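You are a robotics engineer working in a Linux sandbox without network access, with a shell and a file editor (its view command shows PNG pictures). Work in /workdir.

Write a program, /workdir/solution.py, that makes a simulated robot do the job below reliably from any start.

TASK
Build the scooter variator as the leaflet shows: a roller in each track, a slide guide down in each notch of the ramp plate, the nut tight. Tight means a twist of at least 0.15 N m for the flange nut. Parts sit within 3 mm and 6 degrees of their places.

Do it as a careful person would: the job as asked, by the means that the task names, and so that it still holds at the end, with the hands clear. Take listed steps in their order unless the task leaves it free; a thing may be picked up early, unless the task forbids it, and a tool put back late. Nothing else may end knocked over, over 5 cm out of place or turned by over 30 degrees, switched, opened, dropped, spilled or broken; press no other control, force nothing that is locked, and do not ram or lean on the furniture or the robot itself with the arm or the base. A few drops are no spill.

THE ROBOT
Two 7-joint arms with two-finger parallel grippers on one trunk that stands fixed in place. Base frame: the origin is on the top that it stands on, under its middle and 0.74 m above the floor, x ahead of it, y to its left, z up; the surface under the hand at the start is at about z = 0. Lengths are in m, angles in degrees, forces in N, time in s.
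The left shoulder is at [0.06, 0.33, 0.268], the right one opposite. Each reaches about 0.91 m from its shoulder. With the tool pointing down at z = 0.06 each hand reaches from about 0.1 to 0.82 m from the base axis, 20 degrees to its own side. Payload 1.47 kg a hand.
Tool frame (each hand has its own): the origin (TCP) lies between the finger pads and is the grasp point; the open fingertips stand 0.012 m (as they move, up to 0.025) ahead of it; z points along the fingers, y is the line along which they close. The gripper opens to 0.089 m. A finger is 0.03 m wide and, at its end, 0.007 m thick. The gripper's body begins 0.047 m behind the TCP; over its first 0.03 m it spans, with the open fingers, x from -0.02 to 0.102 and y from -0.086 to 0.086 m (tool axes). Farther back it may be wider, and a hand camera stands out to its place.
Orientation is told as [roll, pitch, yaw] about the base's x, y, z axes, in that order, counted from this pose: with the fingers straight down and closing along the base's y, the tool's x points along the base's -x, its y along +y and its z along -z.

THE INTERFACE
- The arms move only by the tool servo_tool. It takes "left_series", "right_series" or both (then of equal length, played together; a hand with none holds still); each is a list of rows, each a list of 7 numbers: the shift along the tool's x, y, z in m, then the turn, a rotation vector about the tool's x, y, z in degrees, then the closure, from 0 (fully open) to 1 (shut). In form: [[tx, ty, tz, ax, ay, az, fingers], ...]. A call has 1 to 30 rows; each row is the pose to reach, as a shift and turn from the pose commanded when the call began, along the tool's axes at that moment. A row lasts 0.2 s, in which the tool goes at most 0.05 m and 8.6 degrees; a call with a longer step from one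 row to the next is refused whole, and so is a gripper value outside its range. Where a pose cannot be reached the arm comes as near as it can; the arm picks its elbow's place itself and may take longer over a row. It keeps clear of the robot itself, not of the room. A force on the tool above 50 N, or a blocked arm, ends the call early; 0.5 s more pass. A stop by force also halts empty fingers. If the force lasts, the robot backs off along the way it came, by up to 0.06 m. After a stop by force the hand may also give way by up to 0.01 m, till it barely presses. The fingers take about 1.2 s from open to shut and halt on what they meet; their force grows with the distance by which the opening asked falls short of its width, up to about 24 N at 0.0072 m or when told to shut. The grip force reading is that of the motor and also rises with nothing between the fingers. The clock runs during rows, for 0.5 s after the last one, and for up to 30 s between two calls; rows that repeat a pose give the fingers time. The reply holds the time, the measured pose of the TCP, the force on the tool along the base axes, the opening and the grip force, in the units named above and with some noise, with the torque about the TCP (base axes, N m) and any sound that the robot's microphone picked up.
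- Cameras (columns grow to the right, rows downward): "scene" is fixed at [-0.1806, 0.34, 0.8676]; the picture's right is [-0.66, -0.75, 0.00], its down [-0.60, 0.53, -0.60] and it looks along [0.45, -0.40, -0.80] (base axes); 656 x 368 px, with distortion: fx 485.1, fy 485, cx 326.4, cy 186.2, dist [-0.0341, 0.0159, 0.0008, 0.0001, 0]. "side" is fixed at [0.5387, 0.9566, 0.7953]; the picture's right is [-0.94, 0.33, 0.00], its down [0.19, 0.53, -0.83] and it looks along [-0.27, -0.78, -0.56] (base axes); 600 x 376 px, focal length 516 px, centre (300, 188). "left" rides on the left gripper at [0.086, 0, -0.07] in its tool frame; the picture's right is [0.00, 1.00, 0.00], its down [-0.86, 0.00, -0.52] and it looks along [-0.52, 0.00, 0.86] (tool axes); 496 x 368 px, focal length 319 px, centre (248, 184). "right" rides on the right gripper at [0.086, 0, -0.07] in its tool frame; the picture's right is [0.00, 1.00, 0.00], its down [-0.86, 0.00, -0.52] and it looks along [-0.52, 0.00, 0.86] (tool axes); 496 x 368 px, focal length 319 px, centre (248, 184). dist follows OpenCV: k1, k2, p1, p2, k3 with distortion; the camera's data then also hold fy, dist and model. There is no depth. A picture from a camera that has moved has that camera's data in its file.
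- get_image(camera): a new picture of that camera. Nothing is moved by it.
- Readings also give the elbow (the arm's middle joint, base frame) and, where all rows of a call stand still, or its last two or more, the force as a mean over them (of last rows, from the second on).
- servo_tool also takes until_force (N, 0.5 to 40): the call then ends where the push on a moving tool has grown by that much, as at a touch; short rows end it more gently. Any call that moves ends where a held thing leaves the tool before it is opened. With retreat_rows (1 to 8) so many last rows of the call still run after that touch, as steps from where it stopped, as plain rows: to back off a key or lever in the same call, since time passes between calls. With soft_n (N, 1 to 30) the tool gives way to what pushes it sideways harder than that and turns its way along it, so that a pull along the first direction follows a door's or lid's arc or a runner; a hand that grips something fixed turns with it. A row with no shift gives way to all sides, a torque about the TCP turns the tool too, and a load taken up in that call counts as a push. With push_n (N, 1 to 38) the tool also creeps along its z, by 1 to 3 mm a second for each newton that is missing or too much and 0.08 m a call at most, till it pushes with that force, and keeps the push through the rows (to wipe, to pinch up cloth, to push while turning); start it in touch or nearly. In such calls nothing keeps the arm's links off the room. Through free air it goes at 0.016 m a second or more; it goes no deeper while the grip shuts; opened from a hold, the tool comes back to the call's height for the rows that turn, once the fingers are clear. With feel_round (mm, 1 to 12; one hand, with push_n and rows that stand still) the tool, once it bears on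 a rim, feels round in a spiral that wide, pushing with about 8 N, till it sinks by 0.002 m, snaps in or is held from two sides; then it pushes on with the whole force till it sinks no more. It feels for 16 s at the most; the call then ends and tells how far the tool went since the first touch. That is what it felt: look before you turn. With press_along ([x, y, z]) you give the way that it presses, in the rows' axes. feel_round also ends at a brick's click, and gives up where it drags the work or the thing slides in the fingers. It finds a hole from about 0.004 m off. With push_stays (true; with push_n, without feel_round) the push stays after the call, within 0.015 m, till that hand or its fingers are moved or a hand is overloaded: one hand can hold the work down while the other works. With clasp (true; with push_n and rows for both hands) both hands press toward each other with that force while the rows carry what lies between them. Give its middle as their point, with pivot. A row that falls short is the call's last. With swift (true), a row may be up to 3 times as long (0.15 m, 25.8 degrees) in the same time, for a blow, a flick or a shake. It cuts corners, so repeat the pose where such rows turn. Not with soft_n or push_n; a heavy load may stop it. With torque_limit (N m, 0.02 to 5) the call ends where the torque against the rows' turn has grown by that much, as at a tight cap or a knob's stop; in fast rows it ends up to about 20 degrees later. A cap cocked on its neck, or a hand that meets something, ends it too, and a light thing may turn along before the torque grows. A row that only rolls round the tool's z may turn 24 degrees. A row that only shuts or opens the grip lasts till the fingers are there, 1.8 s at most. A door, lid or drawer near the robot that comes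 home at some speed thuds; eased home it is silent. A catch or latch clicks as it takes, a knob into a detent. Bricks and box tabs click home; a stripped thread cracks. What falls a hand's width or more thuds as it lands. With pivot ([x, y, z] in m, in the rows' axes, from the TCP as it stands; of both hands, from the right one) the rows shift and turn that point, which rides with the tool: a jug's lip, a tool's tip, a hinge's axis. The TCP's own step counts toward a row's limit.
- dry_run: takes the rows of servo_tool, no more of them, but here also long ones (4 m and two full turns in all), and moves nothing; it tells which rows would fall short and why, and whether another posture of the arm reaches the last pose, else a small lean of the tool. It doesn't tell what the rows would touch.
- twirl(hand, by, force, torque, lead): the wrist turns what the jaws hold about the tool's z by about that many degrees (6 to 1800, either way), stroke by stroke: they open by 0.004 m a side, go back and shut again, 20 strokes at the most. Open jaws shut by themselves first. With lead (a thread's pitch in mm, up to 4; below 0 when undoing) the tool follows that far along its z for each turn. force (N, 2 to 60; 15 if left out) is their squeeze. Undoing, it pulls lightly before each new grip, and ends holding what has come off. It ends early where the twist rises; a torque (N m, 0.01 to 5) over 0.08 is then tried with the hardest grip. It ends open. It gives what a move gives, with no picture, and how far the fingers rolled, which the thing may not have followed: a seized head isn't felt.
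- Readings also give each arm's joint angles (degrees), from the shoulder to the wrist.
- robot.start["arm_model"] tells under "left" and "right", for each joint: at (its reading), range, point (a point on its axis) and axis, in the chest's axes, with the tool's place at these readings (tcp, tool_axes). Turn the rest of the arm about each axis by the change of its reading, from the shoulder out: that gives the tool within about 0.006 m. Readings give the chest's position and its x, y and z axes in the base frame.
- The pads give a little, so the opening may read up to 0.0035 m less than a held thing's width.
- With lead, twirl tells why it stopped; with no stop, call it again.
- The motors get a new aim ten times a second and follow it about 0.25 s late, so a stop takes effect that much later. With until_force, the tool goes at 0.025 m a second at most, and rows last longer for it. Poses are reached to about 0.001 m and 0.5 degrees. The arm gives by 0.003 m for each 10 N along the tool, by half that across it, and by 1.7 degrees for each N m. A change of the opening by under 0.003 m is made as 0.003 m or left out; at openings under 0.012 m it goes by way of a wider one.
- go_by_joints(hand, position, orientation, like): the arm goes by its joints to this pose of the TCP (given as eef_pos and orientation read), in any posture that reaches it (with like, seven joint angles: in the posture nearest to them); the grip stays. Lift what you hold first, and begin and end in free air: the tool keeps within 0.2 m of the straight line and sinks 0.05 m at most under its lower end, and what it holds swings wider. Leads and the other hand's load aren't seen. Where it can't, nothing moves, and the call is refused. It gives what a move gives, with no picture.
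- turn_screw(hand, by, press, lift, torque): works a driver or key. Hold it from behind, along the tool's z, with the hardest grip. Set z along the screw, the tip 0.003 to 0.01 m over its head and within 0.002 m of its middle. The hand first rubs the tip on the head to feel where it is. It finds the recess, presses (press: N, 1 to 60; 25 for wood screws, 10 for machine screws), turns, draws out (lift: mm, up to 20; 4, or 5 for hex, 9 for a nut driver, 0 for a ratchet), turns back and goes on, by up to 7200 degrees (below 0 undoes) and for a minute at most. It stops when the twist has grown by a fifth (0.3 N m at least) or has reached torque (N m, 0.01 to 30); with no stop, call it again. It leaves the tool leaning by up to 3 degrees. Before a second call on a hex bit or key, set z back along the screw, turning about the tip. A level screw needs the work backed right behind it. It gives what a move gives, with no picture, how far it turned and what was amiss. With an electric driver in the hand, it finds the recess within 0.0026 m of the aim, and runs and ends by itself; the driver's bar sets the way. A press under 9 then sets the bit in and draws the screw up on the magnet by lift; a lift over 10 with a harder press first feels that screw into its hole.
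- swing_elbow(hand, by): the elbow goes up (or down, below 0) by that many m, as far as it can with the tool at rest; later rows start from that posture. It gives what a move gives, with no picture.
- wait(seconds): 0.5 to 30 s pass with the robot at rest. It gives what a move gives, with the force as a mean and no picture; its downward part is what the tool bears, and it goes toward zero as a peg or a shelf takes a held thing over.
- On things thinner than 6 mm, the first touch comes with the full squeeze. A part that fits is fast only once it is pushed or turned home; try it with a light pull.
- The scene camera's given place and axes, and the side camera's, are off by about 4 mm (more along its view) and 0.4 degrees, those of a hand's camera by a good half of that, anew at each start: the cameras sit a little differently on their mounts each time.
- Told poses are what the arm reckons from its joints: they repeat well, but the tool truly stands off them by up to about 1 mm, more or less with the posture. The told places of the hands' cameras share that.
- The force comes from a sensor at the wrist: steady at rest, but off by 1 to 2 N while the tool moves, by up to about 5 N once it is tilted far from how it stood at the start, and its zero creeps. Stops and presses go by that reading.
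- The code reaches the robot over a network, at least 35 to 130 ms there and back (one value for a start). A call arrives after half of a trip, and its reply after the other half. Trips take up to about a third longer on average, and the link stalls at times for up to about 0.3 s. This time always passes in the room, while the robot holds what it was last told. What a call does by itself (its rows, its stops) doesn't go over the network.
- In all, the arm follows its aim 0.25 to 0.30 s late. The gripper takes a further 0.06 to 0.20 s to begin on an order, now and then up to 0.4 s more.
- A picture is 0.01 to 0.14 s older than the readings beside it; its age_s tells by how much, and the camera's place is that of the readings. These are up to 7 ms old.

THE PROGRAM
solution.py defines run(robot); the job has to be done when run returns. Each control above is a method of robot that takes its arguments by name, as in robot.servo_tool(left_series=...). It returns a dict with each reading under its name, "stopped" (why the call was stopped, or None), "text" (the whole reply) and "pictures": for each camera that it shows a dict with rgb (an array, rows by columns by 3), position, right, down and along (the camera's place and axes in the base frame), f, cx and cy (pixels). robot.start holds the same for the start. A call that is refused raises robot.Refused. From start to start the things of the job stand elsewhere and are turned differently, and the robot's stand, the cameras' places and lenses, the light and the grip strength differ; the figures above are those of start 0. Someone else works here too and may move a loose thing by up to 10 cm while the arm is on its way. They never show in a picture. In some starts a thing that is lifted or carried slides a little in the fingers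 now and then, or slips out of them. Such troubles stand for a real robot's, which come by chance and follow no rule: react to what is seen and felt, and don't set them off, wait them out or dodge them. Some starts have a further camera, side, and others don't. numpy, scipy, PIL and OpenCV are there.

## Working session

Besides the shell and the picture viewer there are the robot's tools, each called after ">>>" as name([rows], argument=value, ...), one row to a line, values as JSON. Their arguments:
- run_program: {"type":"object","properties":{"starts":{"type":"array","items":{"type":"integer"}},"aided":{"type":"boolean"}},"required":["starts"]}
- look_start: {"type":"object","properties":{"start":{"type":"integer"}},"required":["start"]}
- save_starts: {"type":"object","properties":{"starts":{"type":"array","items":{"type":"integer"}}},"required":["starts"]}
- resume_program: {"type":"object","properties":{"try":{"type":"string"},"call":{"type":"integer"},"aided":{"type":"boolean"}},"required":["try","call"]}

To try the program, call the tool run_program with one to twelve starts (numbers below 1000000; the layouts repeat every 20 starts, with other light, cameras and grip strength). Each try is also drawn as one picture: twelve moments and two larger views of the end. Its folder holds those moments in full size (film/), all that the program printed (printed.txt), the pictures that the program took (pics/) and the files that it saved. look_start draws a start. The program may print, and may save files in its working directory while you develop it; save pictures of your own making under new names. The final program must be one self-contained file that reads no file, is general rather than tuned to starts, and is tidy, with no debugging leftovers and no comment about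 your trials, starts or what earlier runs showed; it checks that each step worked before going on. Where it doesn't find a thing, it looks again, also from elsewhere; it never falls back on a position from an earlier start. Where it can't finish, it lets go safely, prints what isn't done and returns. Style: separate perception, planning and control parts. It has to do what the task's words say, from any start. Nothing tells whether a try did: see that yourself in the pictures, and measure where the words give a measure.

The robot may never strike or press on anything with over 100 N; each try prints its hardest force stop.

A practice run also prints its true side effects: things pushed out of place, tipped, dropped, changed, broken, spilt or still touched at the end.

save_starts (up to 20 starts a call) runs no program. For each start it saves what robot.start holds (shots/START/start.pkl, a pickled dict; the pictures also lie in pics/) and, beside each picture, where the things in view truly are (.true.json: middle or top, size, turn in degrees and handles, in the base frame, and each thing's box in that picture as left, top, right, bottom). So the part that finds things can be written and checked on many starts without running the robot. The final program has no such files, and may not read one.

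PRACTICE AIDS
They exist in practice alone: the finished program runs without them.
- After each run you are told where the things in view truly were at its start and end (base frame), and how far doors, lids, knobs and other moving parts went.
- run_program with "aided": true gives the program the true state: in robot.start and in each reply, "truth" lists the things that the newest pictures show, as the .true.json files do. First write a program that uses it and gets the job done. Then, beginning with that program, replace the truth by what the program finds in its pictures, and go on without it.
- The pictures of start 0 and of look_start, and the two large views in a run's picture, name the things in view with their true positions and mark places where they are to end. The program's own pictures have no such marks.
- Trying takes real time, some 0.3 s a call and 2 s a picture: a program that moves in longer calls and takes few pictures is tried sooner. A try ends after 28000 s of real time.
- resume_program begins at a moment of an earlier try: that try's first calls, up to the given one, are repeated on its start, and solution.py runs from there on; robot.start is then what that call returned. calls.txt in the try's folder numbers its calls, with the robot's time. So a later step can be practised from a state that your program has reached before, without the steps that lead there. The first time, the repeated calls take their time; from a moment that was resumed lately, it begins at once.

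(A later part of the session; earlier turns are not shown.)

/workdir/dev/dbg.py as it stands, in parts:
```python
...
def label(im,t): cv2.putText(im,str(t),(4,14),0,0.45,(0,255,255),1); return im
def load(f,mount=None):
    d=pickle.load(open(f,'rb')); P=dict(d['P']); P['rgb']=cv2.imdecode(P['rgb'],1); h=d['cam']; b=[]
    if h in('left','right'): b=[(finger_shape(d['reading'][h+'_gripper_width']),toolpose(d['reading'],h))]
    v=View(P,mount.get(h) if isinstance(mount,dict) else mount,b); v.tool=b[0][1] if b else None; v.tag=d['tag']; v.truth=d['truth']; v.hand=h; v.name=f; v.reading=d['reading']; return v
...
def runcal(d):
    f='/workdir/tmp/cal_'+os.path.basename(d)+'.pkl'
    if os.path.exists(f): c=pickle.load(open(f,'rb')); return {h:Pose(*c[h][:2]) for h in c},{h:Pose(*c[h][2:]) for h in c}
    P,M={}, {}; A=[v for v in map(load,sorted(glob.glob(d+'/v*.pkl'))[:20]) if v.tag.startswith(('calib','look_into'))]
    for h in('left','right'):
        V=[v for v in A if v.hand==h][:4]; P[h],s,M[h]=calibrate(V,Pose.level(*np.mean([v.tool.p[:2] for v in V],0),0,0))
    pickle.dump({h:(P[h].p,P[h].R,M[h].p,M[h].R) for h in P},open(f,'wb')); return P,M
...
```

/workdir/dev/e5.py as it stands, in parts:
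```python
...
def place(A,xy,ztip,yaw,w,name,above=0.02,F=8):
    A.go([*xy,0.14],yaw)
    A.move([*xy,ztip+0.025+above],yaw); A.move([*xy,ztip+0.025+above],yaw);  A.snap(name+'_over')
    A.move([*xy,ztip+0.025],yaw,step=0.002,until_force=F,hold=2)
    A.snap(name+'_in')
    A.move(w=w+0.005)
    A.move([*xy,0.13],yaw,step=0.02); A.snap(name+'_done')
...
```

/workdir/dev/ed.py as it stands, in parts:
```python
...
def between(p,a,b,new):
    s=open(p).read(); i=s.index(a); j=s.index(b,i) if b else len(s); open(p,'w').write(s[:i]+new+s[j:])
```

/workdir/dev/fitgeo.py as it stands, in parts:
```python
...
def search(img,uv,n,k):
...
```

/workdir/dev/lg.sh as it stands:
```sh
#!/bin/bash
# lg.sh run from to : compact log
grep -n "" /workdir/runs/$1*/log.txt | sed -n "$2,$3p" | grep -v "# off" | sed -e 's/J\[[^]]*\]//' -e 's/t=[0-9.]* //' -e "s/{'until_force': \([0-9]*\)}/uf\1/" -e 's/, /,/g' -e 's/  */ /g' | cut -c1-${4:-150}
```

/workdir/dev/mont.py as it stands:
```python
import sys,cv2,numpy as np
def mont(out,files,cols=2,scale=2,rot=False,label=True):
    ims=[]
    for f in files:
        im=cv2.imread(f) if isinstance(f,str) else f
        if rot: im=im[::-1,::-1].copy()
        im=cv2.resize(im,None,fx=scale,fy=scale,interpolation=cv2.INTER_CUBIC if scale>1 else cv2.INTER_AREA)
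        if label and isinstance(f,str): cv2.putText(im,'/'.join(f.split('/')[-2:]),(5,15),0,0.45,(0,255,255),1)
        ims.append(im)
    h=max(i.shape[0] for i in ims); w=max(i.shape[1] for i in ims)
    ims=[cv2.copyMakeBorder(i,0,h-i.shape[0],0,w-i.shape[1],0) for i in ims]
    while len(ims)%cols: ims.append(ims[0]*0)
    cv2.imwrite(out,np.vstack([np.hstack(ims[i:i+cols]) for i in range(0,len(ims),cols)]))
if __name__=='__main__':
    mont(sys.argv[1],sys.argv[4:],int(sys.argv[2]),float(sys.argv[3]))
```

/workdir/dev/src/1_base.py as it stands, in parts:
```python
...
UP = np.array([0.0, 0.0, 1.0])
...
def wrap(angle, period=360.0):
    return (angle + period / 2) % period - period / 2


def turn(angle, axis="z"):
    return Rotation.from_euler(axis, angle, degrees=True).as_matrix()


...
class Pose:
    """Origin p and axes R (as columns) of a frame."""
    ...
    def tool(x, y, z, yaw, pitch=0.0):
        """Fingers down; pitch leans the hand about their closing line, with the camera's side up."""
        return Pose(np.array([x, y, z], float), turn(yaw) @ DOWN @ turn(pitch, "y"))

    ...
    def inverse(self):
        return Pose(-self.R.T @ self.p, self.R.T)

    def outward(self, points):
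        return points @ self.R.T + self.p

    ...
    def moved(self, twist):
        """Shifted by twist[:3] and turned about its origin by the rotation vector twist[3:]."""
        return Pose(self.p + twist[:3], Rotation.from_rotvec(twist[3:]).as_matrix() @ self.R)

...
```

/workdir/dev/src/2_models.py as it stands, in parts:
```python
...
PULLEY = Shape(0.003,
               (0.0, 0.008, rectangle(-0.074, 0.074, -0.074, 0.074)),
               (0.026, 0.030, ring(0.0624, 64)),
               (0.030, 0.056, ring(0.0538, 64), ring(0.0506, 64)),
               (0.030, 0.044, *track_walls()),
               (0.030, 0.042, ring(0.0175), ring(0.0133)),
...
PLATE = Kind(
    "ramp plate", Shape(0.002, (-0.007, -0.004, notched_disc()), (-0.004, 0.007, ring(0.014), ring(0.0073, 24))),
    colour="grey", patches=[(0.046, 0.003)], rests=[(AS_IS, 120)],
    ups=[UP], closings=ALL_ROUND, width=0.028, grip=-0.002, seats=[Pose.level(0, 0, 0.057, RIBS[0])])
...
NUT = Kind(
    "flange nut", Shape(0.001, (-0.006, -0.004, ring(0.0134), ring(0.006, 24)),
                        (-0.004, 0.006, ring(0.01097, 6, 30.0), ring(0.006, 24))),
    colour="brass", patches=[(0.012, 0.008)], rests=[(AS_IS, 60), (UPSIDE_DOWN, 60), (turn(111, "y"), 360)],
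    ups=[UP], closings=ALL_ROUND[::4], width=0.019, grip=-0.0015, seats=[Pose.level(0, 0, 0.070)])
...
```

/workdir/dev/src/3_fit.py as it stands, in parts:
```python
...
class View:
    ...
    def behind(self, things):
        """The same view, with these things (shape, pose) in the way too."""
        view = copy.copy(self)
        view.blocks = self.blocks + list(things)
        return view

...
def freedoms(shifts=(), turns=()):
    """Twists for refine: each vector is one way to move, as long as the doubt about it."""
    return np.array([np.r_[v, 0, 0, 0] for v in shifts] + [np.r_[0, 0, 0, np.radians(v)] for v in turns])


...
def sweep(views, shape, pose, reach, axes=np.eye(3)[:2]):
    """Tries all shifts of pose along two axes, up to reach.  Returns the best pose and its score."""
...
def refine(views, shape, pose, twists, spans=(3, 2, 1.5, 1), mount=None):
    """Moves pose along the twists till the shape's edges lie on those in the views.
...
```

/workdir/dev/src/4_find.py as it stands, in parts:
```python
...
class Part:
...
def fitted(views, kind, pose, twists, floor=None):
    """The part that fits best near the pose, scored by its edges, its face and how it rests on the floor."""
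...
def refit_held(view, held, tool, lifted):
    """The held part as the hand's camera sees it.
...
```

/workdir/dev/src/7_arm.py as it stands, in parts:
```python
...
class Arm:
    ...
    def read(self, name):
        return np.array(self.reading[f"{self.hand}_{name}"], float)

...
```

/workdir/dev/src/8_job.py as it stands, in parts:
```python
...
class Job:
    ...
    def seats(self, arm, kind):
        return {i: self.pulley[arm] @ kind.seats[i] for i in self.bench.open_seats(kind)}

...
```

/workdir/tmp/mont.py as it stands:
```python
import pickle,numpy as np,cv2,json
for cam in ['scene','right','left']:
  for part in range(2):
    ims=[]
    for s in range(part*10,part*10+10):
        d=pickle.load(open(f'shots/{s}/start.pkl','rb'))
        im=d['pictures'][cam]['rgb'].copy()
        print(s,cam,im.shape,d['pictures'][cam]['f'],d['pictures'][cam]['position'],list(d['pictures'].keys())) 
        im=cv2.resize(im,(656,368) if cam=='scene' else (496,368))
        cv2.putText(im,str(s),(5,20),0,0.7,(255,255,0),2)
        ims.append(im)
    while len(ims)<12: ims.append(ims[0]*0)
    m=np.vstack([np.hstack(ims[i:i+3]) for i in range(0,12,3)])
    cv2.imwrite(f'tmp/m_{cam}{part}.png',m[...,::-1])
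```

```bash
cd /workdir && dev/lg.sh 031_start12 392 424 170; echo ...; dev/lg.sh 031_start12 868 924 170
```

```text
392: # settle ramp plate 0.56
393:246 servo r [0.3189,-0.1159,0.0553] [-0.1,7.6,-76.2] F[0.5,0.6,0.0] w=0.0396 
395:247 servo r [0.3189,-0.1163,0.0358] [-0.2,7.6,-76.2] F[0.3,0.0,0.0] w=0.0393 uf6 
397:248 servo r [0.3189,-0.1163,0.0358] [-0.2,7.6,-76.2] F[0.1,0.2,0.1] w=0.0281 
398:249 picture 74 right take ramp plate
399: # grip ramp plate [-0. 0. 22.7] d[-0.0,-0.2,-0.0] r[0.0,-0.0,0.1] 0.53
400:250 servo r [0.3187,-0.1163,0.0559] [-0.2,7.6,-76.2] F[0.5,0.1,-1.9] w=0.0281 uf15 
402:251 servo r [0.3186,-0.1165,0.1228] [-0.2,7.6,-76.2] F[0.2,0.3,-2.1] w=0.0281 
404:252 go_by r [0.3558,-0.011,0.129] [0.2,0.0,-59.6] F[0.3,0.3,-2.2] w=0.0281 
405:253 servo r [0.3558,-0.0095,0.1166] [0.2,0.0,-59.6] F[0.1,0.3,-1.9] w=0.0281 
407:254 picture 75 right line_up
408: # held ramp plate [-0. -0.2 22.7] d[-0.3,0.1,0.5] r[-0.0,0.1,-0.0] 0.6
409:255 servo r [0.3557,-0.0096,0.1087] [0.1,0.0,-59.6] F[0.3,0.6,-2.0] w=0.0281 uf8 
411:256 servo r [0.3556,-0.0095,0.0916] [0.2,0.0,-59.6] F[0.2,0.6,-2.3] w=0.0281 uf6 stopped in row 12 (right hand): the force on the tool changed by as much as was asked
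413:257 servo r [0.356,-0.0099,0.0776] [0.0,0.1,-59.7] F[-1.3,1.3,2.8] w=0.0281 {'push_n': 8,'feel_round': 2} 
414:258 servo r [0.3555,-0.0105,0.0779] [0.0,0.1,-59.6] F[-0.1,3.0,-2.3] w=0.0281 
416:259 servo r [0.356,-0.0113,0.078] [0.0,0.1,-59.6] F[0.3,0.5,-0.2] w=0.0337 
417:260 servo r [0.3561,-0.0115,0.1352] [0.1,0.1,-59.6] F[0.2,0.3,-0.2] w=0.0337 
419:261 go_by r [0.3559,-0.0097,0.135] [0.0,0.1,-87.8] F[0.4,0.3,-0.4] w=0.0337 
420:262 picture 76 right look_into_pulley
421:263 go_by r [0.3558,-0.0098,0.1348] [0.0,0.1,-177.7] F[0.4,0.4,0.0] w=0.0337 
422:264 picture 77 right look_into_pulley
423: # seated ramp plate d[0.1,-0.5,-0.1] r[0.3,0.4,-2.2] 0.4
424: # PRINT Setback: a ramp plate doesn't sit in its place.
...
868:628 servo l [0.3612,0.1006,0.0616] [-0.1,0.0,-101.7] F[0.3,0.2,-0.5] w=0.0275 uf8 
870:629 picture 227 left examine slide guide
871: # locate slide guide [360.7,100.5,7.6] [-0.4,2.5,78.5] 0.71
872: # settle slide guide 0.71
873:630 servo l [0.3609,0.1012,0.0491] [0.0,0.0,-101.7] F[0.1,0.2,-0.5] w=0.0275 
875:631 servo l [0.3609,0.1011,0.0352] [-0.1,0.0,-101.7] F[0.2,0.1,-0.3] w=0.0275 uf6 
877:632 servo l [0.3609,0.1011,0.0353] [-0.1,0.0,-101.7] F[0.1,0.1,-0.2] w=0.016 
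878:633 picture 228 left take slide guide
879: # grip slide guide [ 0.2 0. 26.8] d[0.1,-0.0,-0.0] r[0.0,-0.0,0.0] 0.75
880:634 servo l [0.361,0.1011,0.0552] [0.0,0.0,-101.7] F[0.4,0.1,-0.6] w=0.016 uf15 
882:635 servo l [0.361,0.1009,0.1227] [0.0,0.0,-101.7] F[0.2,0.3,-0.7] w=0.016 
884:636 go_by l [0.3756,0.0271,0.1227] [-0.1,-0.1,-119.4] F[0.1,0.2,-0.5] w=0.016 
885:637 servo l [0.3754,0.0258,0.1041] [-0.1,-0.1,-119.4] F[0.2,0.1,-0.5] w=0.016 
887:638 picture 229 left line_up
888: # held slide guide [ 0.4 -0. 26.8] d[-0.0,0.3,-0.4] r[-0.0,-0.0,-0.0] 0.63
889:639 servo l [0.3753,0.0276,0.0959] [-0.1,-0.1,-118.9] F[0.2,0.0,-0.5] w=0.016 uf8 
891:640 servo l [0.3764,0.0266,0.0961] [0.0,-0.1,-118.9] F[0.2,0.0,-0.5] w=0.016 
893:641 servo l [0.3755,0.0276,0.0958] [-0.1,-0.1,-118.9] F[0.2,0.1,-0.4] w=0.016 
895:642 servo l [0.3757,0.027,0.0881] [0.3,-0.4,-119.0] F[1.6,-1.9,-0.1] w=0.016 uf10 stopped in row 8 (left hand): the force on the tool changed by as much as was asked;
897:643 servo l [0.3756,0.0271,0.0869] [0.7,0.0,-120.2] F[2.6,-1.9,6.4] w=0.016 {'push_n': 8,'feel_round': 2} 
898:644 servo l [0.3724,0.0302,0.1016] [0.0,0.2,-119.1] F[0.4,0.1,-0.5] w=0.016 
900:645 picture 230 left line_up
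901: # held slide guide [ 0.4 0.3 26.4] d[-0.0,0.3,0.0] r[-0.0,-0.0,-0.0] 0.51
902:646 servo l [0.3713,0.0297,0.0943] [0.0,0.2,-119.1] F[-0.1,0.3,-0.5] w=0.016 uf8 
904:647 servo l [0.3717,0.0293,0.0944] [-0.8,0.4,-119.0] F[-7.3,5.0,4.7] w=0.016 
906:648 servo l [0.3788,0.0253,0.0941] [0.0,0.2,-119.1] F[0.1,0.2,-0.3] w=0.016 
908:649 servo l [0.3794,0.0248,0.0943] [0.0,0.2,-119.1] F[0.1,0.2,-0.4] w=0.016 uf10 stopped in row 4 (left hand): the force on the tool changed by as much as was asked; 
910:650 servo l [0.3763,0.0266,0.0874] [0.1,-0.3,-119.0] F[0.0,-0.2,2.3] w=0.016 {'push_n': 8,'feel_round': 3} stopped in row 2 (left hand): it sank and bears again,or is
911:651 servo l [0.375,0.0276,0.1027] [0.1,-0.2,-119.0] F[0.2,0.1,-0.5] w=0.016 
913:652 picture 231 left line_up
914: # held slide guide [ 0.4 0.5 26.5] d[-0.0,-0.2,-0.4] r[0.0,-0.0,-0.0] 0.63
915:653 servo l [0.376,0.0265,0.0944] [0.1,-0.2,-120.7] F[0.0,0.2,-0.5] w=0.016 uf8 
917:654 servo l [0.376,0.0265,0.0945] [0.1,-0.2,-120.7] F[0.1,0.2,-0.6] w=0.016 
919:655 servo l [0.3767,0.0273,0.0946] [0.1,-0.2,-120.7] F[0.0,0.2,-0.5] w=0.016 
921:656 servo l [0.3764,0.0265,0.0874] [0.0,-0.2,-120.7] F[-0.9,0.4,2.9] w=0.016 uf10 stopped in row 8 (left hand): the force on the tool changed by as much as was asked;
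923:657 servo l [0.3669,0.0258,0.0872] [0.9,-0.8,-119.7] F[1.5,-5.5,6.2] w=0.016 {'push_n': 8,'feel_round': 4} 
924: # PRINT Setback: the slide guide doesn't go down into its place.
```

```bash
cd /workdir && dev/lg.sh 031_start12 980 1031 170; echo ...; dev/lg.sh 031_start12 1186 1227 170
```

```text
980:696 servo r [0.274,-0.1764,0.0561] [-0.1,0.0,-149.0] F[0.9,0.1,-0.7] w=0.016 uf15 
982:697 servo r [0.2742,-0.1759,0.1238] [-0.1,0.0,-149.0] F[0.7,0.2,-0.6] w=0.016 
984:698 go_by r [0.377,0.0265,0.1233] [-0.1,-0.1,-119.4] F[0.8,-0.1,-0.7] w=0.016 
985:699 servo r [0.3767,0.026,0.1049] [-0.1,-0.1,-119.6] F[0.6,0.0,-0.6] w=0.016 
987:700 picture 245 right line_up
988: # held slide guide [ 0.2 -0.3 27.6] d[-0.0,0.3,-0.1] r[0.0,0.0,0.0] 0.44
989:701 servo r [0.3758,0.0267,0.0974] [-0.1,0.0,-118.6] F[0.7,-0.1,-0.8] w=0.016 uf8 
991:702 servo r [0.3769,0.0274,0.0974] [-0.1,0.0,-118.6] F[0.4,0.1,-0.5] w=0.016 
993:703 servo r [0.3761,0.0268,0.0976] [-0.1,0.0,-118.6] F[0.5,0.1,-0.6] w=0.016 
995:704 servo r [0.3763,0.0266,0.0886] [0.0,-0.3,-118.7] F[0.3,-0.4,0.9] w=0.016 uf10 stopped in row 8 (right hand): the force on the tool changed by as much as was asked
997:705 servo r [0.3757,0.0265,0.0861] [0.2,0.4,-118.9] F[3.2,1.2,5.6] w=0.016 {'push_n': 8,'feel_round': 2} 
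998:706 servo r [0.3729,0.0245,0.1029] [-0.1,0.1,-118.8] F[0.7,-0.1,-0.5] w=0.016 
1000:707 picture 246 right line_up
1001: # held slide guide [ 0.2 0. 27.5] d[-0.0,0.2,-0.3] r[0.0,0.0,-0.0] 0.4
1002:708 servo r [0.374,0.0237,0.0943] [-0.1,0.1,-120.5] F[0.7,-0.1,-0.7] w=0.016 uf8 
1004:709 servo r [0.3762,0.0259,0.0939] [-0.1,0.1,-120.5] F[0.5,0.0,-0.5] w=0.016 
1006:710 servo r [0.3766,0.0265,0.0941] [-0.1,0.1,-120.5] F[0.5,0.1,-0.7] w=0.016 
1008:711 servo r [0.3766,0.0267,0.0885] [0.0,0.2,-120.4] F[-0.4,-1.5,3.3] w=0.016 uf10 stopped in row 8 (right hand): the force on the tool changed by as much as was aske
1010:712 servo r [0.3739,0.0238,0.0887] [0.6,0.8,-120.8] F[0.3,0.1,2.3] w=0.016 {'push_n': 8,'feel_round': 3} stopped in row 2 (right hand): it sank and bears again,or is
1011:713 servo r [0.376,0.0255,0.1025] [0.6,0.7,-120.9] F[0.8,0.0,-0.7] w=0.016 
1013:714 picture 247 right line_up
1014: # held slide guide [ 0.2 0.2 27.1] d[-0.1,-0.2,7.6] r[0.0,-0.0,-0.0] 0.36
1015:715 servo r [0.3766,0.0264,0.1026] [0.6,0.7,-120.9] F[0.8,0.0,-0.7] w=0.016 uf8 
1017:716 servo r [0.3772,0.0271,0.1026] [0.6,0.7,-120.9] F[0.8,-0.1,-0.7] w=0.016 
1019:717 servo r [0.3781,0.0263,0.1025] [0.6,0.7,-120.9] F[0.7,-0.2,-0.6] w=0.016 
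1021:718 servo r [0.3769,0.0271,0.0884] [0.5,0.7,-120.8] F[-1.6,1.0,2.6] w=0.016 uf10 stopped in row 11 (right hand): the force on the tool changed by as much as was aske
1023:719 servo r [0.3767,0.0269,0.0885] [0.6,0.7,-120.9] F[0.4,0.0,-0.3] w=0.0224 
1024:720 servo r [0.378,0.0265,0.1341] [0.6,0.7,-120.9] F[0.8,0.1,-0.7] w=0.0224 
1026:721 go_by r [0.3561,-0.0101,0.1359] [0.1,-0.2,-87.8] F[0.9,-0.1,-0.4] w=0.0224 
1027:722 picture 248 right look_into_pulley
1028:723 go_by r [0.356,-0.0104,0.1354] [0.1,-0.2,-177.9] F[0.7,0.2,-0.4] w=0.0224 
1029:724 picture 249 right look_into_pulley
1030: # seated slide guide d[1.1,1.0,-0.2] r[-0.5,0.3,-1.3] 0.08
1031: # PRINT Setback: a slide guide doesn't sit in its place.
...
1187:844 servo l [0.367,0.0314,0.1223] [18.0,0.1,-120.4] F[0.3,0.1,-0.6] w=0.016 
1189:845 go_by l [0.3756,0.0266,0.1226] [0.1,-0.2,-119.5] F[0.3,0.2,-0.5] w=0.016 
1190:846 servo l [0.3756,0.0267,0.1049] [0.2,-0.1,-119.5] F[0.3,0.3,-0.6] w=0.016 
1192:847 picture 300 left line_up
1193: # held slide guide [-0.2 0.2 27.1] d[-0.0,-0.2,0.3] r[-0.0,0.0,0.0] 0.64
1194:848 servo l [0.3767,0.0277,0.0968] [0.1,-0.1,-120.2] F[0.2,0.4,-0.7] w=0.016 uf8 
1196:849 servo l [0.3768,0.0275,0.0971] [0.1,-0.1,-120.2] F[0.3,0.2,-0.6] w=0.016 
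1198:850 servo l [0.3764,0.0265,0.0879] [0.1,-0.1,-120.2] F[-0.5,0.0,1.7] w=0.016 uf10 stopped in row 9 (left hand): the force on the tool changed by as much as was asked
1200:851 servo l [0.3764,0.0276,0.0861] [0.3,-0.9,-120.7] F[-3.2,-3.5,6.4] w=0.016 {'push_n': 8,'feel_round': 2} 
1201:852 servo l [0.3767,0.0315,0.1034] [-0.1,-0.2,-119.7] F[0.2,0.3,-0.6] w=0.016 
1203:853 picture 301 left line_up
1204: # held slide guide [-0.2 -0. 27.4] d[0.0,-0.0,-0.3] r[0.0,-0.0,0.0] 0.52
1205:854 servo l [0.3772,0.031,0.0954] [-0.1,-0.2,-119.2] F[0.3,0.1,-0.6] w=0.016 uf8 
1207:855 servo l [0.3766,0.0267,0.0956] [0.0,-0.2,-119.2] F[0.4,0.5,-0.7] w=0.016 
1209:856 servo l [0.3776,0.0274,0.0956] [-0.1,-0.2,-119.2] F[0.4,0.5,-0.6] w=0.016 
1211:857 servo l [0.3767,0.0273,0.0876] [-0.1,-0.2,-119.2] F[-1.0,0.9,2.9] w=0.016 uf10 stopped in row 9 (left hand): the force on the tool changed by as much as was aske
1213:858 servo l [0.3757,0.0279,0.0858] [2.0,0.9,-120.5] F[0.6,1.5,6.5] w=0.016 {'push_n': 8,'feel_round': 3} 
1214:859 servo l [0.3746,0.0276,0.1036] [1.8,1.0,-119.7] F[0.2,0.4,-0.8] w=0.016 
1216:860 picture 302 left line_up
1217: # held slide guide [-0.2 -0.1 27.1] d[0.0,0.2,-1.3] r[-0.0,-0.0,-0.0] 0.47
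1218:861 servo l [0.3736,0.0282,0.0945] [1.8,1.0,-119.2] F[0.1,0.4,-0.5] w=0.016 uf8 
1220:862 servo l [0.3751,0.0266,0.095] [1.8,1.0,-119.2] F[0.2,0.4,-0.6] w=0.016 
1222:863 servo l [0.376,0.0275,0.0946] [1.8,1.0,-119.2] F[0.1,0.3,-0.5] w=0.016 
1224:864 servo l [0.3757,0.0278,0.0871] [1.8,1.0,-119.2] F[-1.1,1.2,2.8] w=0.016 uf10 stopped in row 9 (left hand): the force on the tool changed by as much as was asked;
1226:865 servo l [0.3746,0.0292,0.0849] [4.3,0.0,-120.0] F[-0.4,-0.1,9.5] w=0.016 {'push_n': 8,'feel_round': 4} 
1227: # PRINT Setback: the slide guide doesn't go down into its place.
```

```bash
cd /workdir && cat > tmp/u4.py <<'EOF'
exec(open('dev/dbg.py').read())
d='runs/031_start12'
P,M=runcal(d)
print({h:(P[h].p,P[h].yaw) for h in P})
ims=[]
for i in (75,76,223,224,229,230,231,245,246,247,300,301):
    v=load(d+f'/v{i:03d}.pkl',M)
    print(i,v.tag,[ (t['name'],np.round(np.array(t['centre'])*1e3,1).tolist(),t['yaw'],t.get('tilt')) for t in v.truth if t['name'] in ('ramp plate','slide guide') and t['centre'][2]>0.03])
    im=cv2.resize(v.rgb[120:330,140:356,::-1],None,fx=2.2,fy=2.2,interpolation=cv2.INTER_CUBIC)
    ims.append(label(im,f'{i} {v.tag}'))
mont('tmp/a.png',ims,4,1)
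EOF
python3 tmp/u4.py
```

```text
{'left': (array([ 0.3551, -0.0098,  0.    ]), 0.4602060268274215), 'right': (array([ 0.3555, -0.0099,  0.    ]), 0.30378987114418976)}
75 line_up [('ramp plate', [355.0, -10.0, 94.0], 60.0, 0)]
76 look_into_pulley [('ramp plate', [355.0, -11.0, 57.0], 58.0, 0)]
223 line_up [('ramp plate', [355.0, -11.0, 92.0], 69.0, 0)]
224 look_into_pulley [('ramp plate', [355.0, -10.0, 57.0], 64.0, 0)]
229 line_up [('ramp plate', [355.0, -10.0, 57.0], 64.0, 0), ('slide guide', [375.0, 26.0, 77.0], 61.0, 0)]
230 line_up [('ramp plate', [355.0, -10.0, 57.0], 64.0, 0), ('slide guide', [373.0, 30.0, 75.0], 61.0, 2)]
231 line_up [('ramp plate', [355.0, -10.0, 57.0], 64.0, 0), ('slide guide', [375.0, 27.0, 76.0], 61.0, 1)]
245 line_up [('ramp plate', [355.0, -10.0, 57.0], 65.0, 0), ('slide guide', [376.0, 26.0, 78.0], 60.0, 0)]
246 line_up [('ramp plate', [355.0, -11.0, 57.0], 64.0, 0), ('slide guide', [372.0, 24.0, 76.0], 61.0, 5)]
247 line_up [('ramp plate', [355.0, -10.0, 57.0], 64.0, 0), ('slide guide', [376.0, 25.0, 76.0], 59.0, 7)]
300 line_up [('ramp plate', [355.0, -10.0, 57.0], 64.0, 0), ('slide guide', [376.0, 27.0, 78.0], 60.0, 1)]
301 line_up [('ramp plate', [355.0, -11.0, 57.0], 64.0, 0), ('slide guide', [376.0, 31.0, 77.0], 60.0, 5)]
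```

View /workdir/tmp/a.png

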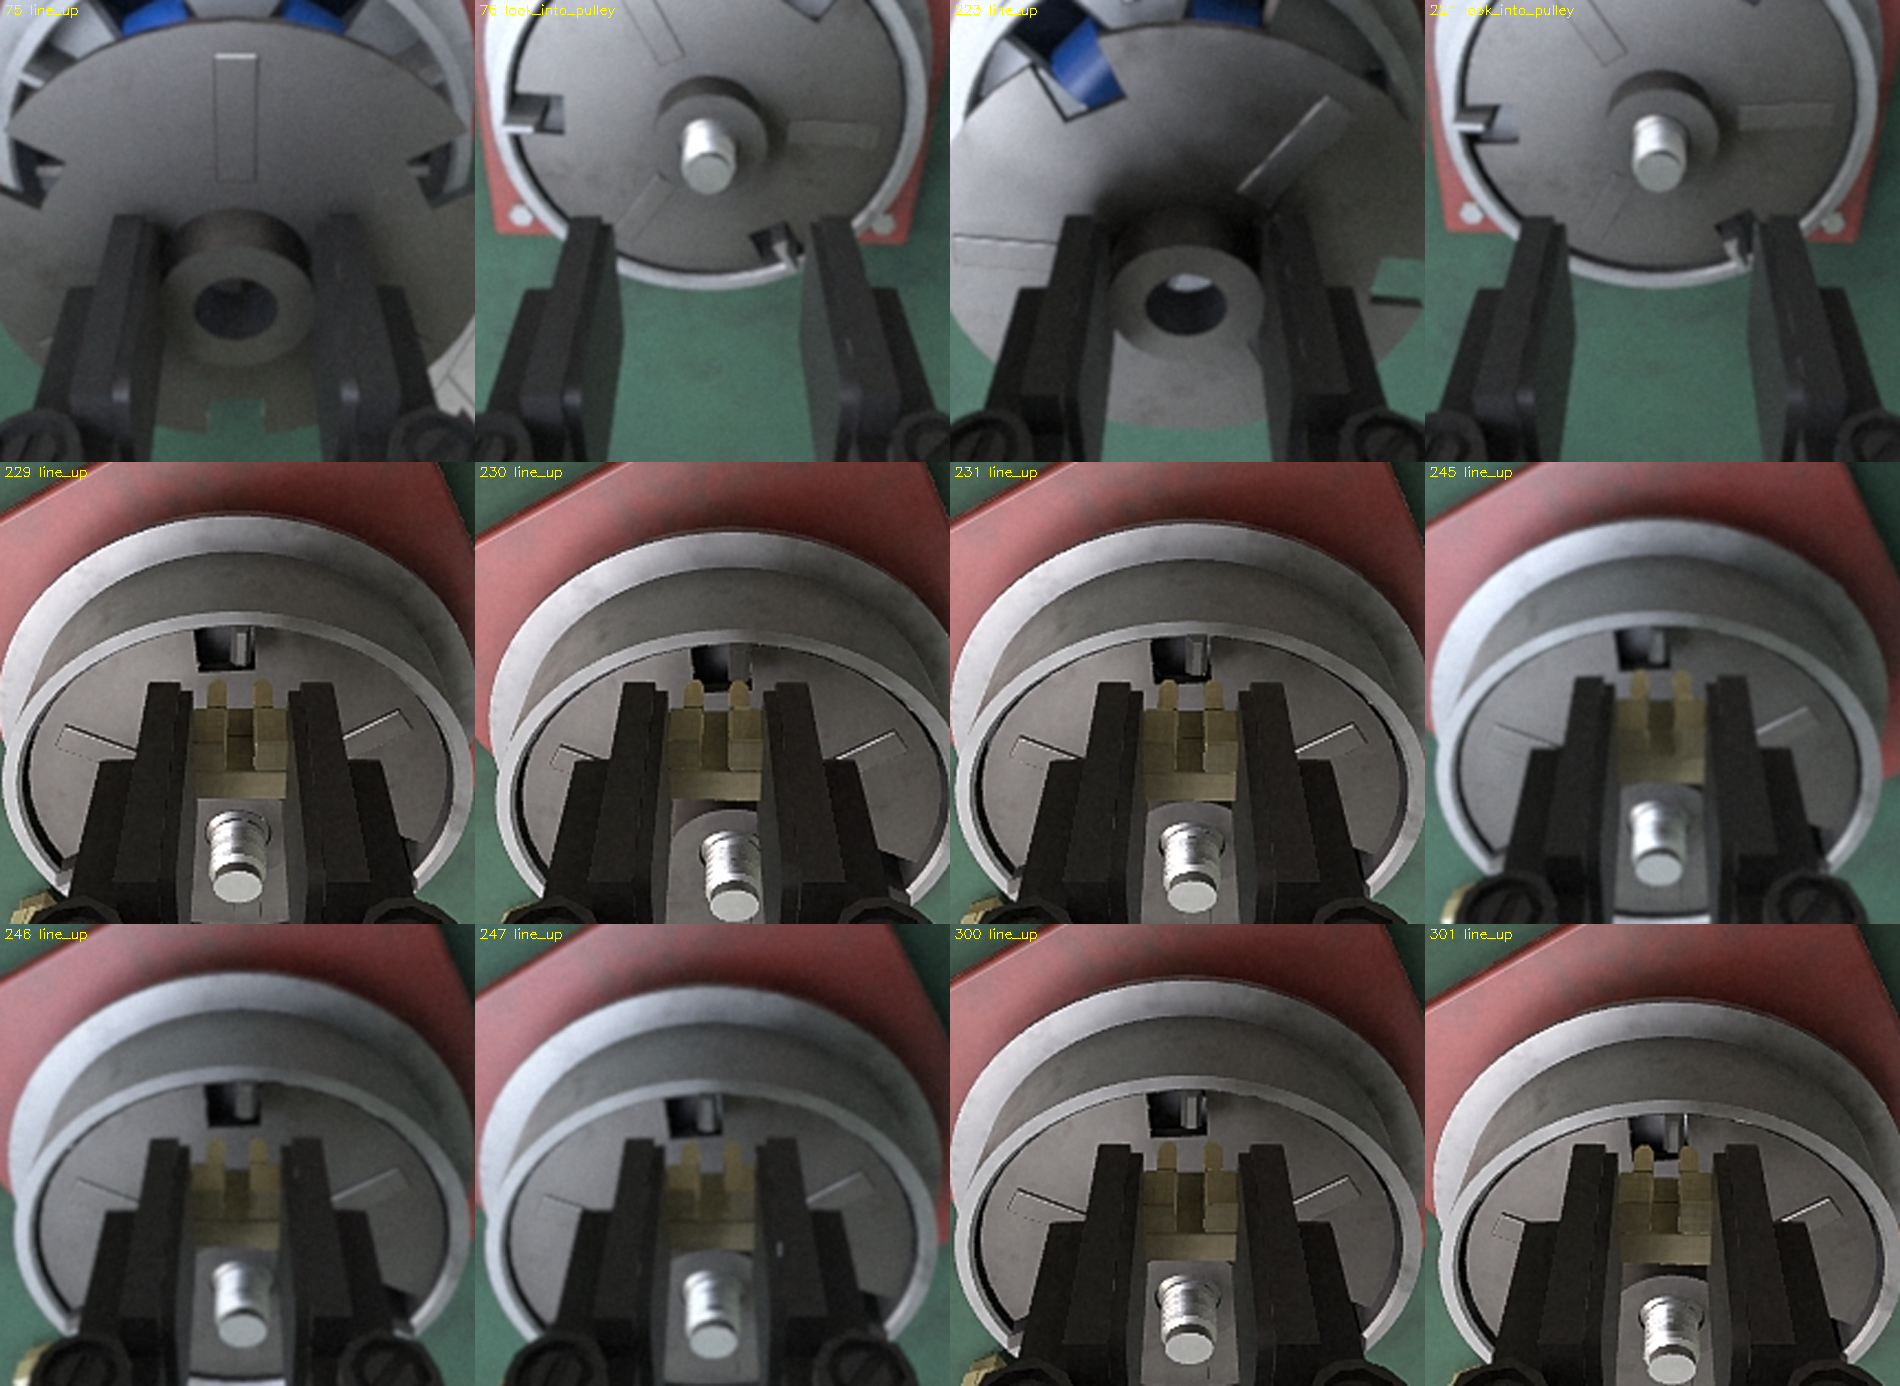

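```bash
cd /workdir && cat dev/ed.py && cp -r dev/src tmp/src_before_square && cat > tmp/e20.py <<'EOF'
exec(open('dev/ed.py').read())
between(D,'def refit_held','def nut_on_shaft','''def refit_held(view, held, tool, lifted):
    """The held part as the hand's camera sees it.

    While it stands, only its place between the pads is in doubt; once lifted, how far it has slid down.
    """
    (x, y, z), shape = tool.R.T, held.kind.shape
    way, reach = (UP, 0.008) if lifted else (x, 0.004)
    aside, twists = 0.0003 / reach * y, freedoms([0.003 * way, 0.0001 * x, 0.00005 * y], [0.1 * z])
    turnings = [0 * z]
    if held.kind is PLATE:  # large enough to show all of its pose
        aside = 0.5 * x if lifted else aside
        twists = freedoms([0.003 * way, 0.002 * x, 0.0001 * y], [5 * z, 2 * y * lifted])
        turnings = [yaw * z + tilt * y * lifted for yaw in range(-12, 13, 3) for tilt in (-6, 0, 6)]
    starts = [(tool @ held.pose).moved(np.r_[0, 0, 0, np.radians(turning)]) for turning in turnings]
    starts = sorted((sweep([view], shape, pose, reach, np.array([way, aside])) for pose in starts), key=second)[-5:]
    pose, score, _ = max((refine([view], shape, pose, twists) for pose, _ in starts), key=second)
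    return Part(held.kind, tool.inverse() @ pose, score)


def refit_seated(views, kind, seat):
    """The part that shows at or near this place."""
    yaws = {NUT: range(0, 60, 15), PLATE: range(-6, 7, 2)}.get(kind, [0])
    starts = [sweep(views, kind.shape, Pose(seat.p, turn(yaw) @ seat.R), 0.002)[0] for yaw in yaws]
    twists = freedoms(np.diag([0.001, 0.001, 0.0005]), np.diag([1, 1, 3]))
    return max((fitted(views, kind, pose, twists) for pose in starts), key=by_score)


''')
EOF
python3 tmp/e20.py && grep -n "def refit_held" -A 32 dev/src/4_find.py | head -50
```

```text
B,M,F,D,N,L,A,J=[f'/workdir/dev/src/{x}.py' for x in('1_base','2_models','3_fit','4_find','5_bench','6_plan','7_arm','8_job')]
H='/workdir/dev/hook.py'
def sub(p,a,b,n=1):
    s=open(p).read(); assert s.count(a)>=1,(p,a); open(p,'w').write(s.replace(a,b,n))
def between(p,a,b,new):
    s=open(p).read(); i=s.index(a); j=s.index(b,i) if b else len(s); open(p,'w').write(s[:i]+new+s[j:])
191:def refit_held(view, held, tool, lifted):
192-    """The held part as the hand's camera sees it.
193-
194-    While it stands, only its place between the pads is in doubt; once lifted, how far it has slid down.
195-    """
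196-    (x, y, z), shape = tool.R.T, held.kind.shape
197-    way, reach = (UP, 0.008) if lifted else (x, 0.004)
198-    aside, twists = 0.0003 / reach * y, freedoms([0.003 * way, 0.0001 * x, 0.00005 * y], [0.1 * z])
199-    turnings = [0 * z]
200-    if held.kind is PLATE:  # large enough to show all of its pose
201-        aside = 0.5 * x if lifted else aside
202-        twists = freedoms([0.003 * way, 0.002 * x, 0.0001 * y], [5 * z, 2 * y * lifted])
203-        turnings = [yaw * z + tilt * y * lifted for yaw in range(-12, 13, 3) for tilt in (-6, 0, 6)]
204-    starts = [(tool @ held.pose).moved(np.r_[0, 0, 0, np.radians(turning)]) for turning in turnings]
205-    starts = sorted((sweep([view], shape, pose, reach, np.array([way, aside])) for pose in starts), key=second)[-5:]
206-    pose, score, _ = max((refine([view], shape, pose, twists) for pose, _ in starts), key=second)
207-    return Part(held.kind, tool.inverse() @ pose, score)
208-
209-
210-def refit_seated(views, kind, seat):
211-    """The part that shows at or near this place."""
212-    yaws = {NUT: range(0, 60, 15), PLATE: range(-6, 7, 2)}.get(kind, [0])
213-    starts = [sweep(views, kind.shape, Pose(seat.p, turn(yaw) @ seat.R), 0.002)[0] for yaw in yaws]
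214-    twists = freedoms(np.diag([0.001, 0.001, 0.0005]), np.diag([1, 1, 3]))
215-    return max((fitted(views, kind, pose, twists) for pose in starts), key=by_score)
216-
217-
218-def nut_on_shaft(views, seat):
219-    """The nut, if it shows anywhere on the shaft's thread; or None."""
220-    nut = max((refit_seated(views, NUT, seat.raised(rise)) for rise in (0, 0.0025, 0.005, 0.007)), key=by_score)
221-    return nut if nut.score > 0.25 and flat_distance(nut.pose.p, seat.p) < 0.002 and nut.lean < 8 else None
222-
223-
```

```bash
cd /workdir && cat > tmp/u5.py <<'EOF'
exec(open('dev/dbg.py').read())
for d in sorted(glob.glob('runs/0[23]*_start*')):
    if not os.path.exists(d+'/v010.pkl'): continue
    L=open(d+'/log.txt').read().splitlines(); P=None
    for n,l in enumerate(L):
        m=re.match(r'\d+ picture (\d+) (\w+) line_up',l)
        if not m or 'held ramp' not in L[n+1]: continue
        if P is None: P,M=runcal(d)
        i=int(m[1]); v=load(d+f'/v{i:03d}.pkl',M)
        T=[t for t in v.truth if t['name']=='ramp plate'][0]
        p0=np.array(re.search(r'\[(.*?)\]',L[n+1])[1].split(),float)*1e-3
        yaw0=v.tool.yaw+15*round(wrap(60-v.tool.yaw,120)/15)
        held=Part(PLATE,v.tool.inverse()@Pose(v.tool.outward(p0),turn(yaw0)@np.eye(3)))
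        t0=time.time(); r=refit_held(v,held,v.tool,True); w=Part(PLATE,v.tool@r.pose); t1=time.time()-t0
        out=f"{d[5:]} {i} true yaw {wrap(T['yaw']-60,120):.0f} tilt {T['tilt']} | fit {wrap(w.pose.yaw-60,120):.1f} lean {w.lean:.1f} d{((w.pose.p-T['centre'])*1e3).round(1)} s{r.score:.2f} {t1:.1f}s"
        V=[load(d+f'/v{j:03d}.pkl',M) for j in (i+1,i+2) if os.path.exists(d+f'/v{j:03d}.pkl')]
        if len(V)==2 and all(x.tag.startswith('look_into') for x in V):
            pul=P[v.hand]; V=[x.behind([(PULLEY,pul)]) for x in V]; seat=pul@PLATE.seats[0]
            T=[t for t in V[0].truth if t['name']=='ramp plate'][0]; t0=time.time()
            s=refit_seated(V,PLATE,seat); t1=time.time()-t0; s1=[refit_seated([x],PLATE,seat) for x in V]
            out+=f" || true {wrap(T['yaw']-60,120):.0f} z{T['centre'][2]} fit {wrap(s.pose.yaw-60,120):.1f} s{s.score:.2f} single {[round(wrap(x.pose.yaw-60,120),1) for x in s1]} pul {pul.yaw:.1f} {t1:.1f}s"
        print(out)
EOF
python3 tmp/u5.py
```

```text
020_start10 66 true yaw 0 tilt 0 | fit -0.2 lean 0.1 d[-0.4 -0.7 -0.8] s0.64 0.2s || true 0 z0.057 fit 0.0 s0.45 single [0.3, -0.1] pul -0.0 0.3s
020_start11 60 true yaw 0 tilt 0 | fit -0.1 lean 0.1 d[ 0.1  0.4 -0. ] s0.68 0.2s || true 0 z0.057 fit -0.3 s0.48 single [-0.2, -0.3] pul -0.1 0.3s
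020_start13 72 true yaw 0 tilt 0 | fit -0.0 lean 0.0 d[-0.4 -0.1  0.1] s0.74 0.2s || true 0 z0.057 fit 0.0 s0.53 single [0.1, 0.0] pul 0.1 0.3s
020_start7 64 true yaw 0 tilt 0 | fit -0.1 lean 0.0 d[-1.  -0.4  0.1] s0.62 0.2s || true 0 z0.057 fit -0.3 s0.45 single [-0.1, -0.2] pul -0.1 0.3s
028_start18 221 true yaw 0 tilt 0 | fit 0.0 lean 0.4 d[ 0.2  0.1 -0.5] s0.69 0.2s || true 0 z0.057 fit 0.1 s0.51 single [0.2, 0.1] pul -0.2 0.2sTraceback (most recent call last):
  File "/workdir/tmp/u5.py", line 19, in <module>
    T=[t for t in V[0].truth if t['name']=='ramp plate'][0]; t0=time.time()
      ~~~~~~~~~~~~~~~~~~~~~~~~~~~~~~~~~~~~~~~~~~~~~~~~~~^^^
IndexError: list index out of range
```

```bash
cd /workdir && sed -i "s/if len(V)==2 and all(x.tag.startswith('look_into') for x in V):/if len(V)==2 and all(x.tag.startswith('look_into') for x in V) and any(t['name']=='ramp plate' for t in V[0].truth):/" tmp/u5.py && python3 tmp/u5.py | tail -n +6
```

```text
030_start2 126 true yaw 0 tilt 0 | fit -0.4 lean 0.5 d[ 0.6 -0.2 -0.2] s0.66 0.3s
031_start0 75 true yaw 0 tilt 0 | fit -0.2 lean 0.2 d[ 0.8 -0.8 -0.5] s0.66 0.2s || true 0 z0.057 fit -0.4 s0.51 single [-0.4, -0.3] pul -0.2 0.3s
031_start12 75 true yaw 0 tilt 0 | fit 0.3 lean 0.1 d[ 0.9  0.2 -0.5] s0.59 0.3s || true -2 z0.057 fit -2.2 s0.42 single [-1.9, -1.7] pul 0.3 0.3s
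031_start12 223 true yaw 9 tilt 0 | fit -8.2 lean 0.4 d[-0.2  0.4 -0.5] s0.51 0.2s || true 4 z0.057 fit 4.4 s0.43 single [4.5, 5.0] pul 0.3 0.3s
031_start15 62 true yaw 0 tilt 0 | fit 0.3 lean 0.2 d[-0.   0.6 -0.5] s0.76 0.2s || true 0 z0.057 fit 0.3 s0.58 single [0.3, 0.3] pul 0.4 0.3s
031_start16 74 true yaw 0 tilt 0 | fit 0.0 lean 0.8 d[ 1.   0.3 -0. ] s0.77 0.2s || true 0 z0.057 fit -0.1 s0.54 single [-0.2, -0.2] pul -0.1 0.2s
031_start17 62 true yaw 0 tilt 0 | fit -0.2 lean 0.0 d[ 0.6 -0.4 -0.5] s0.67 0.2s || true 0 z0.057 fit -0.4 s0.51 single [-0.4, -0.4] pul -0.1 0.2s
031_start19 62 true yaw -5 tilt 5 | fit -4.9 lean 4.9 d[0.3 0.4 0.4] s0.66 0.1s || true -5 z0.057 fit -4.7 s0.49 single [-4.4, -4.8] pul 0.1 0.2s
031_start19 108 true yaw 0 tilt 0 | fit -0.0 lean 0.5 d[-0.2  0.4  0.2] s0.50 0.2s || true -1 z0.057 fit -1.2 s0.51 single [-1.2, -1.5] pul 0.1 0.2s
```

```bash
cd /workdir && dev/lg.sh 031_start12 826 856 170 | grep -E "#|picture"; sed -i "s/yaw0=v.tool.yaw+15\*round(wrap(60-v.tool.yaw,120)\/15)/yaw0=60/; s/runs\/0\[23\]\*_start\*/runs\/031_start1[29]/" tmp/u5.py && python3 tmp/u5.py
```

```text
826: # locate ramp plate [356.6,-9.9,58.9] [0.1,1.6,48.7] 0.38
827: # settle ramp plate 0.34
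833:606 picture 222 right take ramp plate
834: # grip ramp plate [-0.2 0. 23. ] d[-1.1,-0.2,0.0] r[0.0,0.0,0.3] 0.36
842:611 picture 223 right line_up
843: # held ramp plate [-1.3 -0.2 23. ] d[-1.0,-0.0,1.9] r[-0.0,1.4,2.1] 0.31
031_start12 75 true yaw 0 tilt 0 | fit 0.2 lean 0.1 d[ 0.9  0.2 -0.5] s0.61 0.2s || true -2 z0.057 fit -2.2 s0.42 single [-1.9, -1.7] pul 0.3 0.3s
031_start12 223 true yaw 9 tilt 0 | fit 10.3 lean 1.7 d[-0.7 -0.2 -0.1] s0.37 0.3s || true 4 z0.057 fit 4.4 s0.43 single [4.5, 5.0] pul 0.3 0.3s
031_start19 62 true yaw -5 tilt 5 | fit 2.9 lean 5.9 d[0.3 0.4 0.6] s0.51 0.2s || true -5 z0.057 fit -4.7 s0.49 single [-4.4, -4.8] pul 0.1 0.3s
031_start19 108 true yaw 0 tilt 0 | fit 0.1 lean 0.4 d[0.  0.4 0.3] s0.68 0.3s || true -1 z0.057 fit -1.2 s0.51 single [-1.2, -1.5] pul 0.1 0.3s
```

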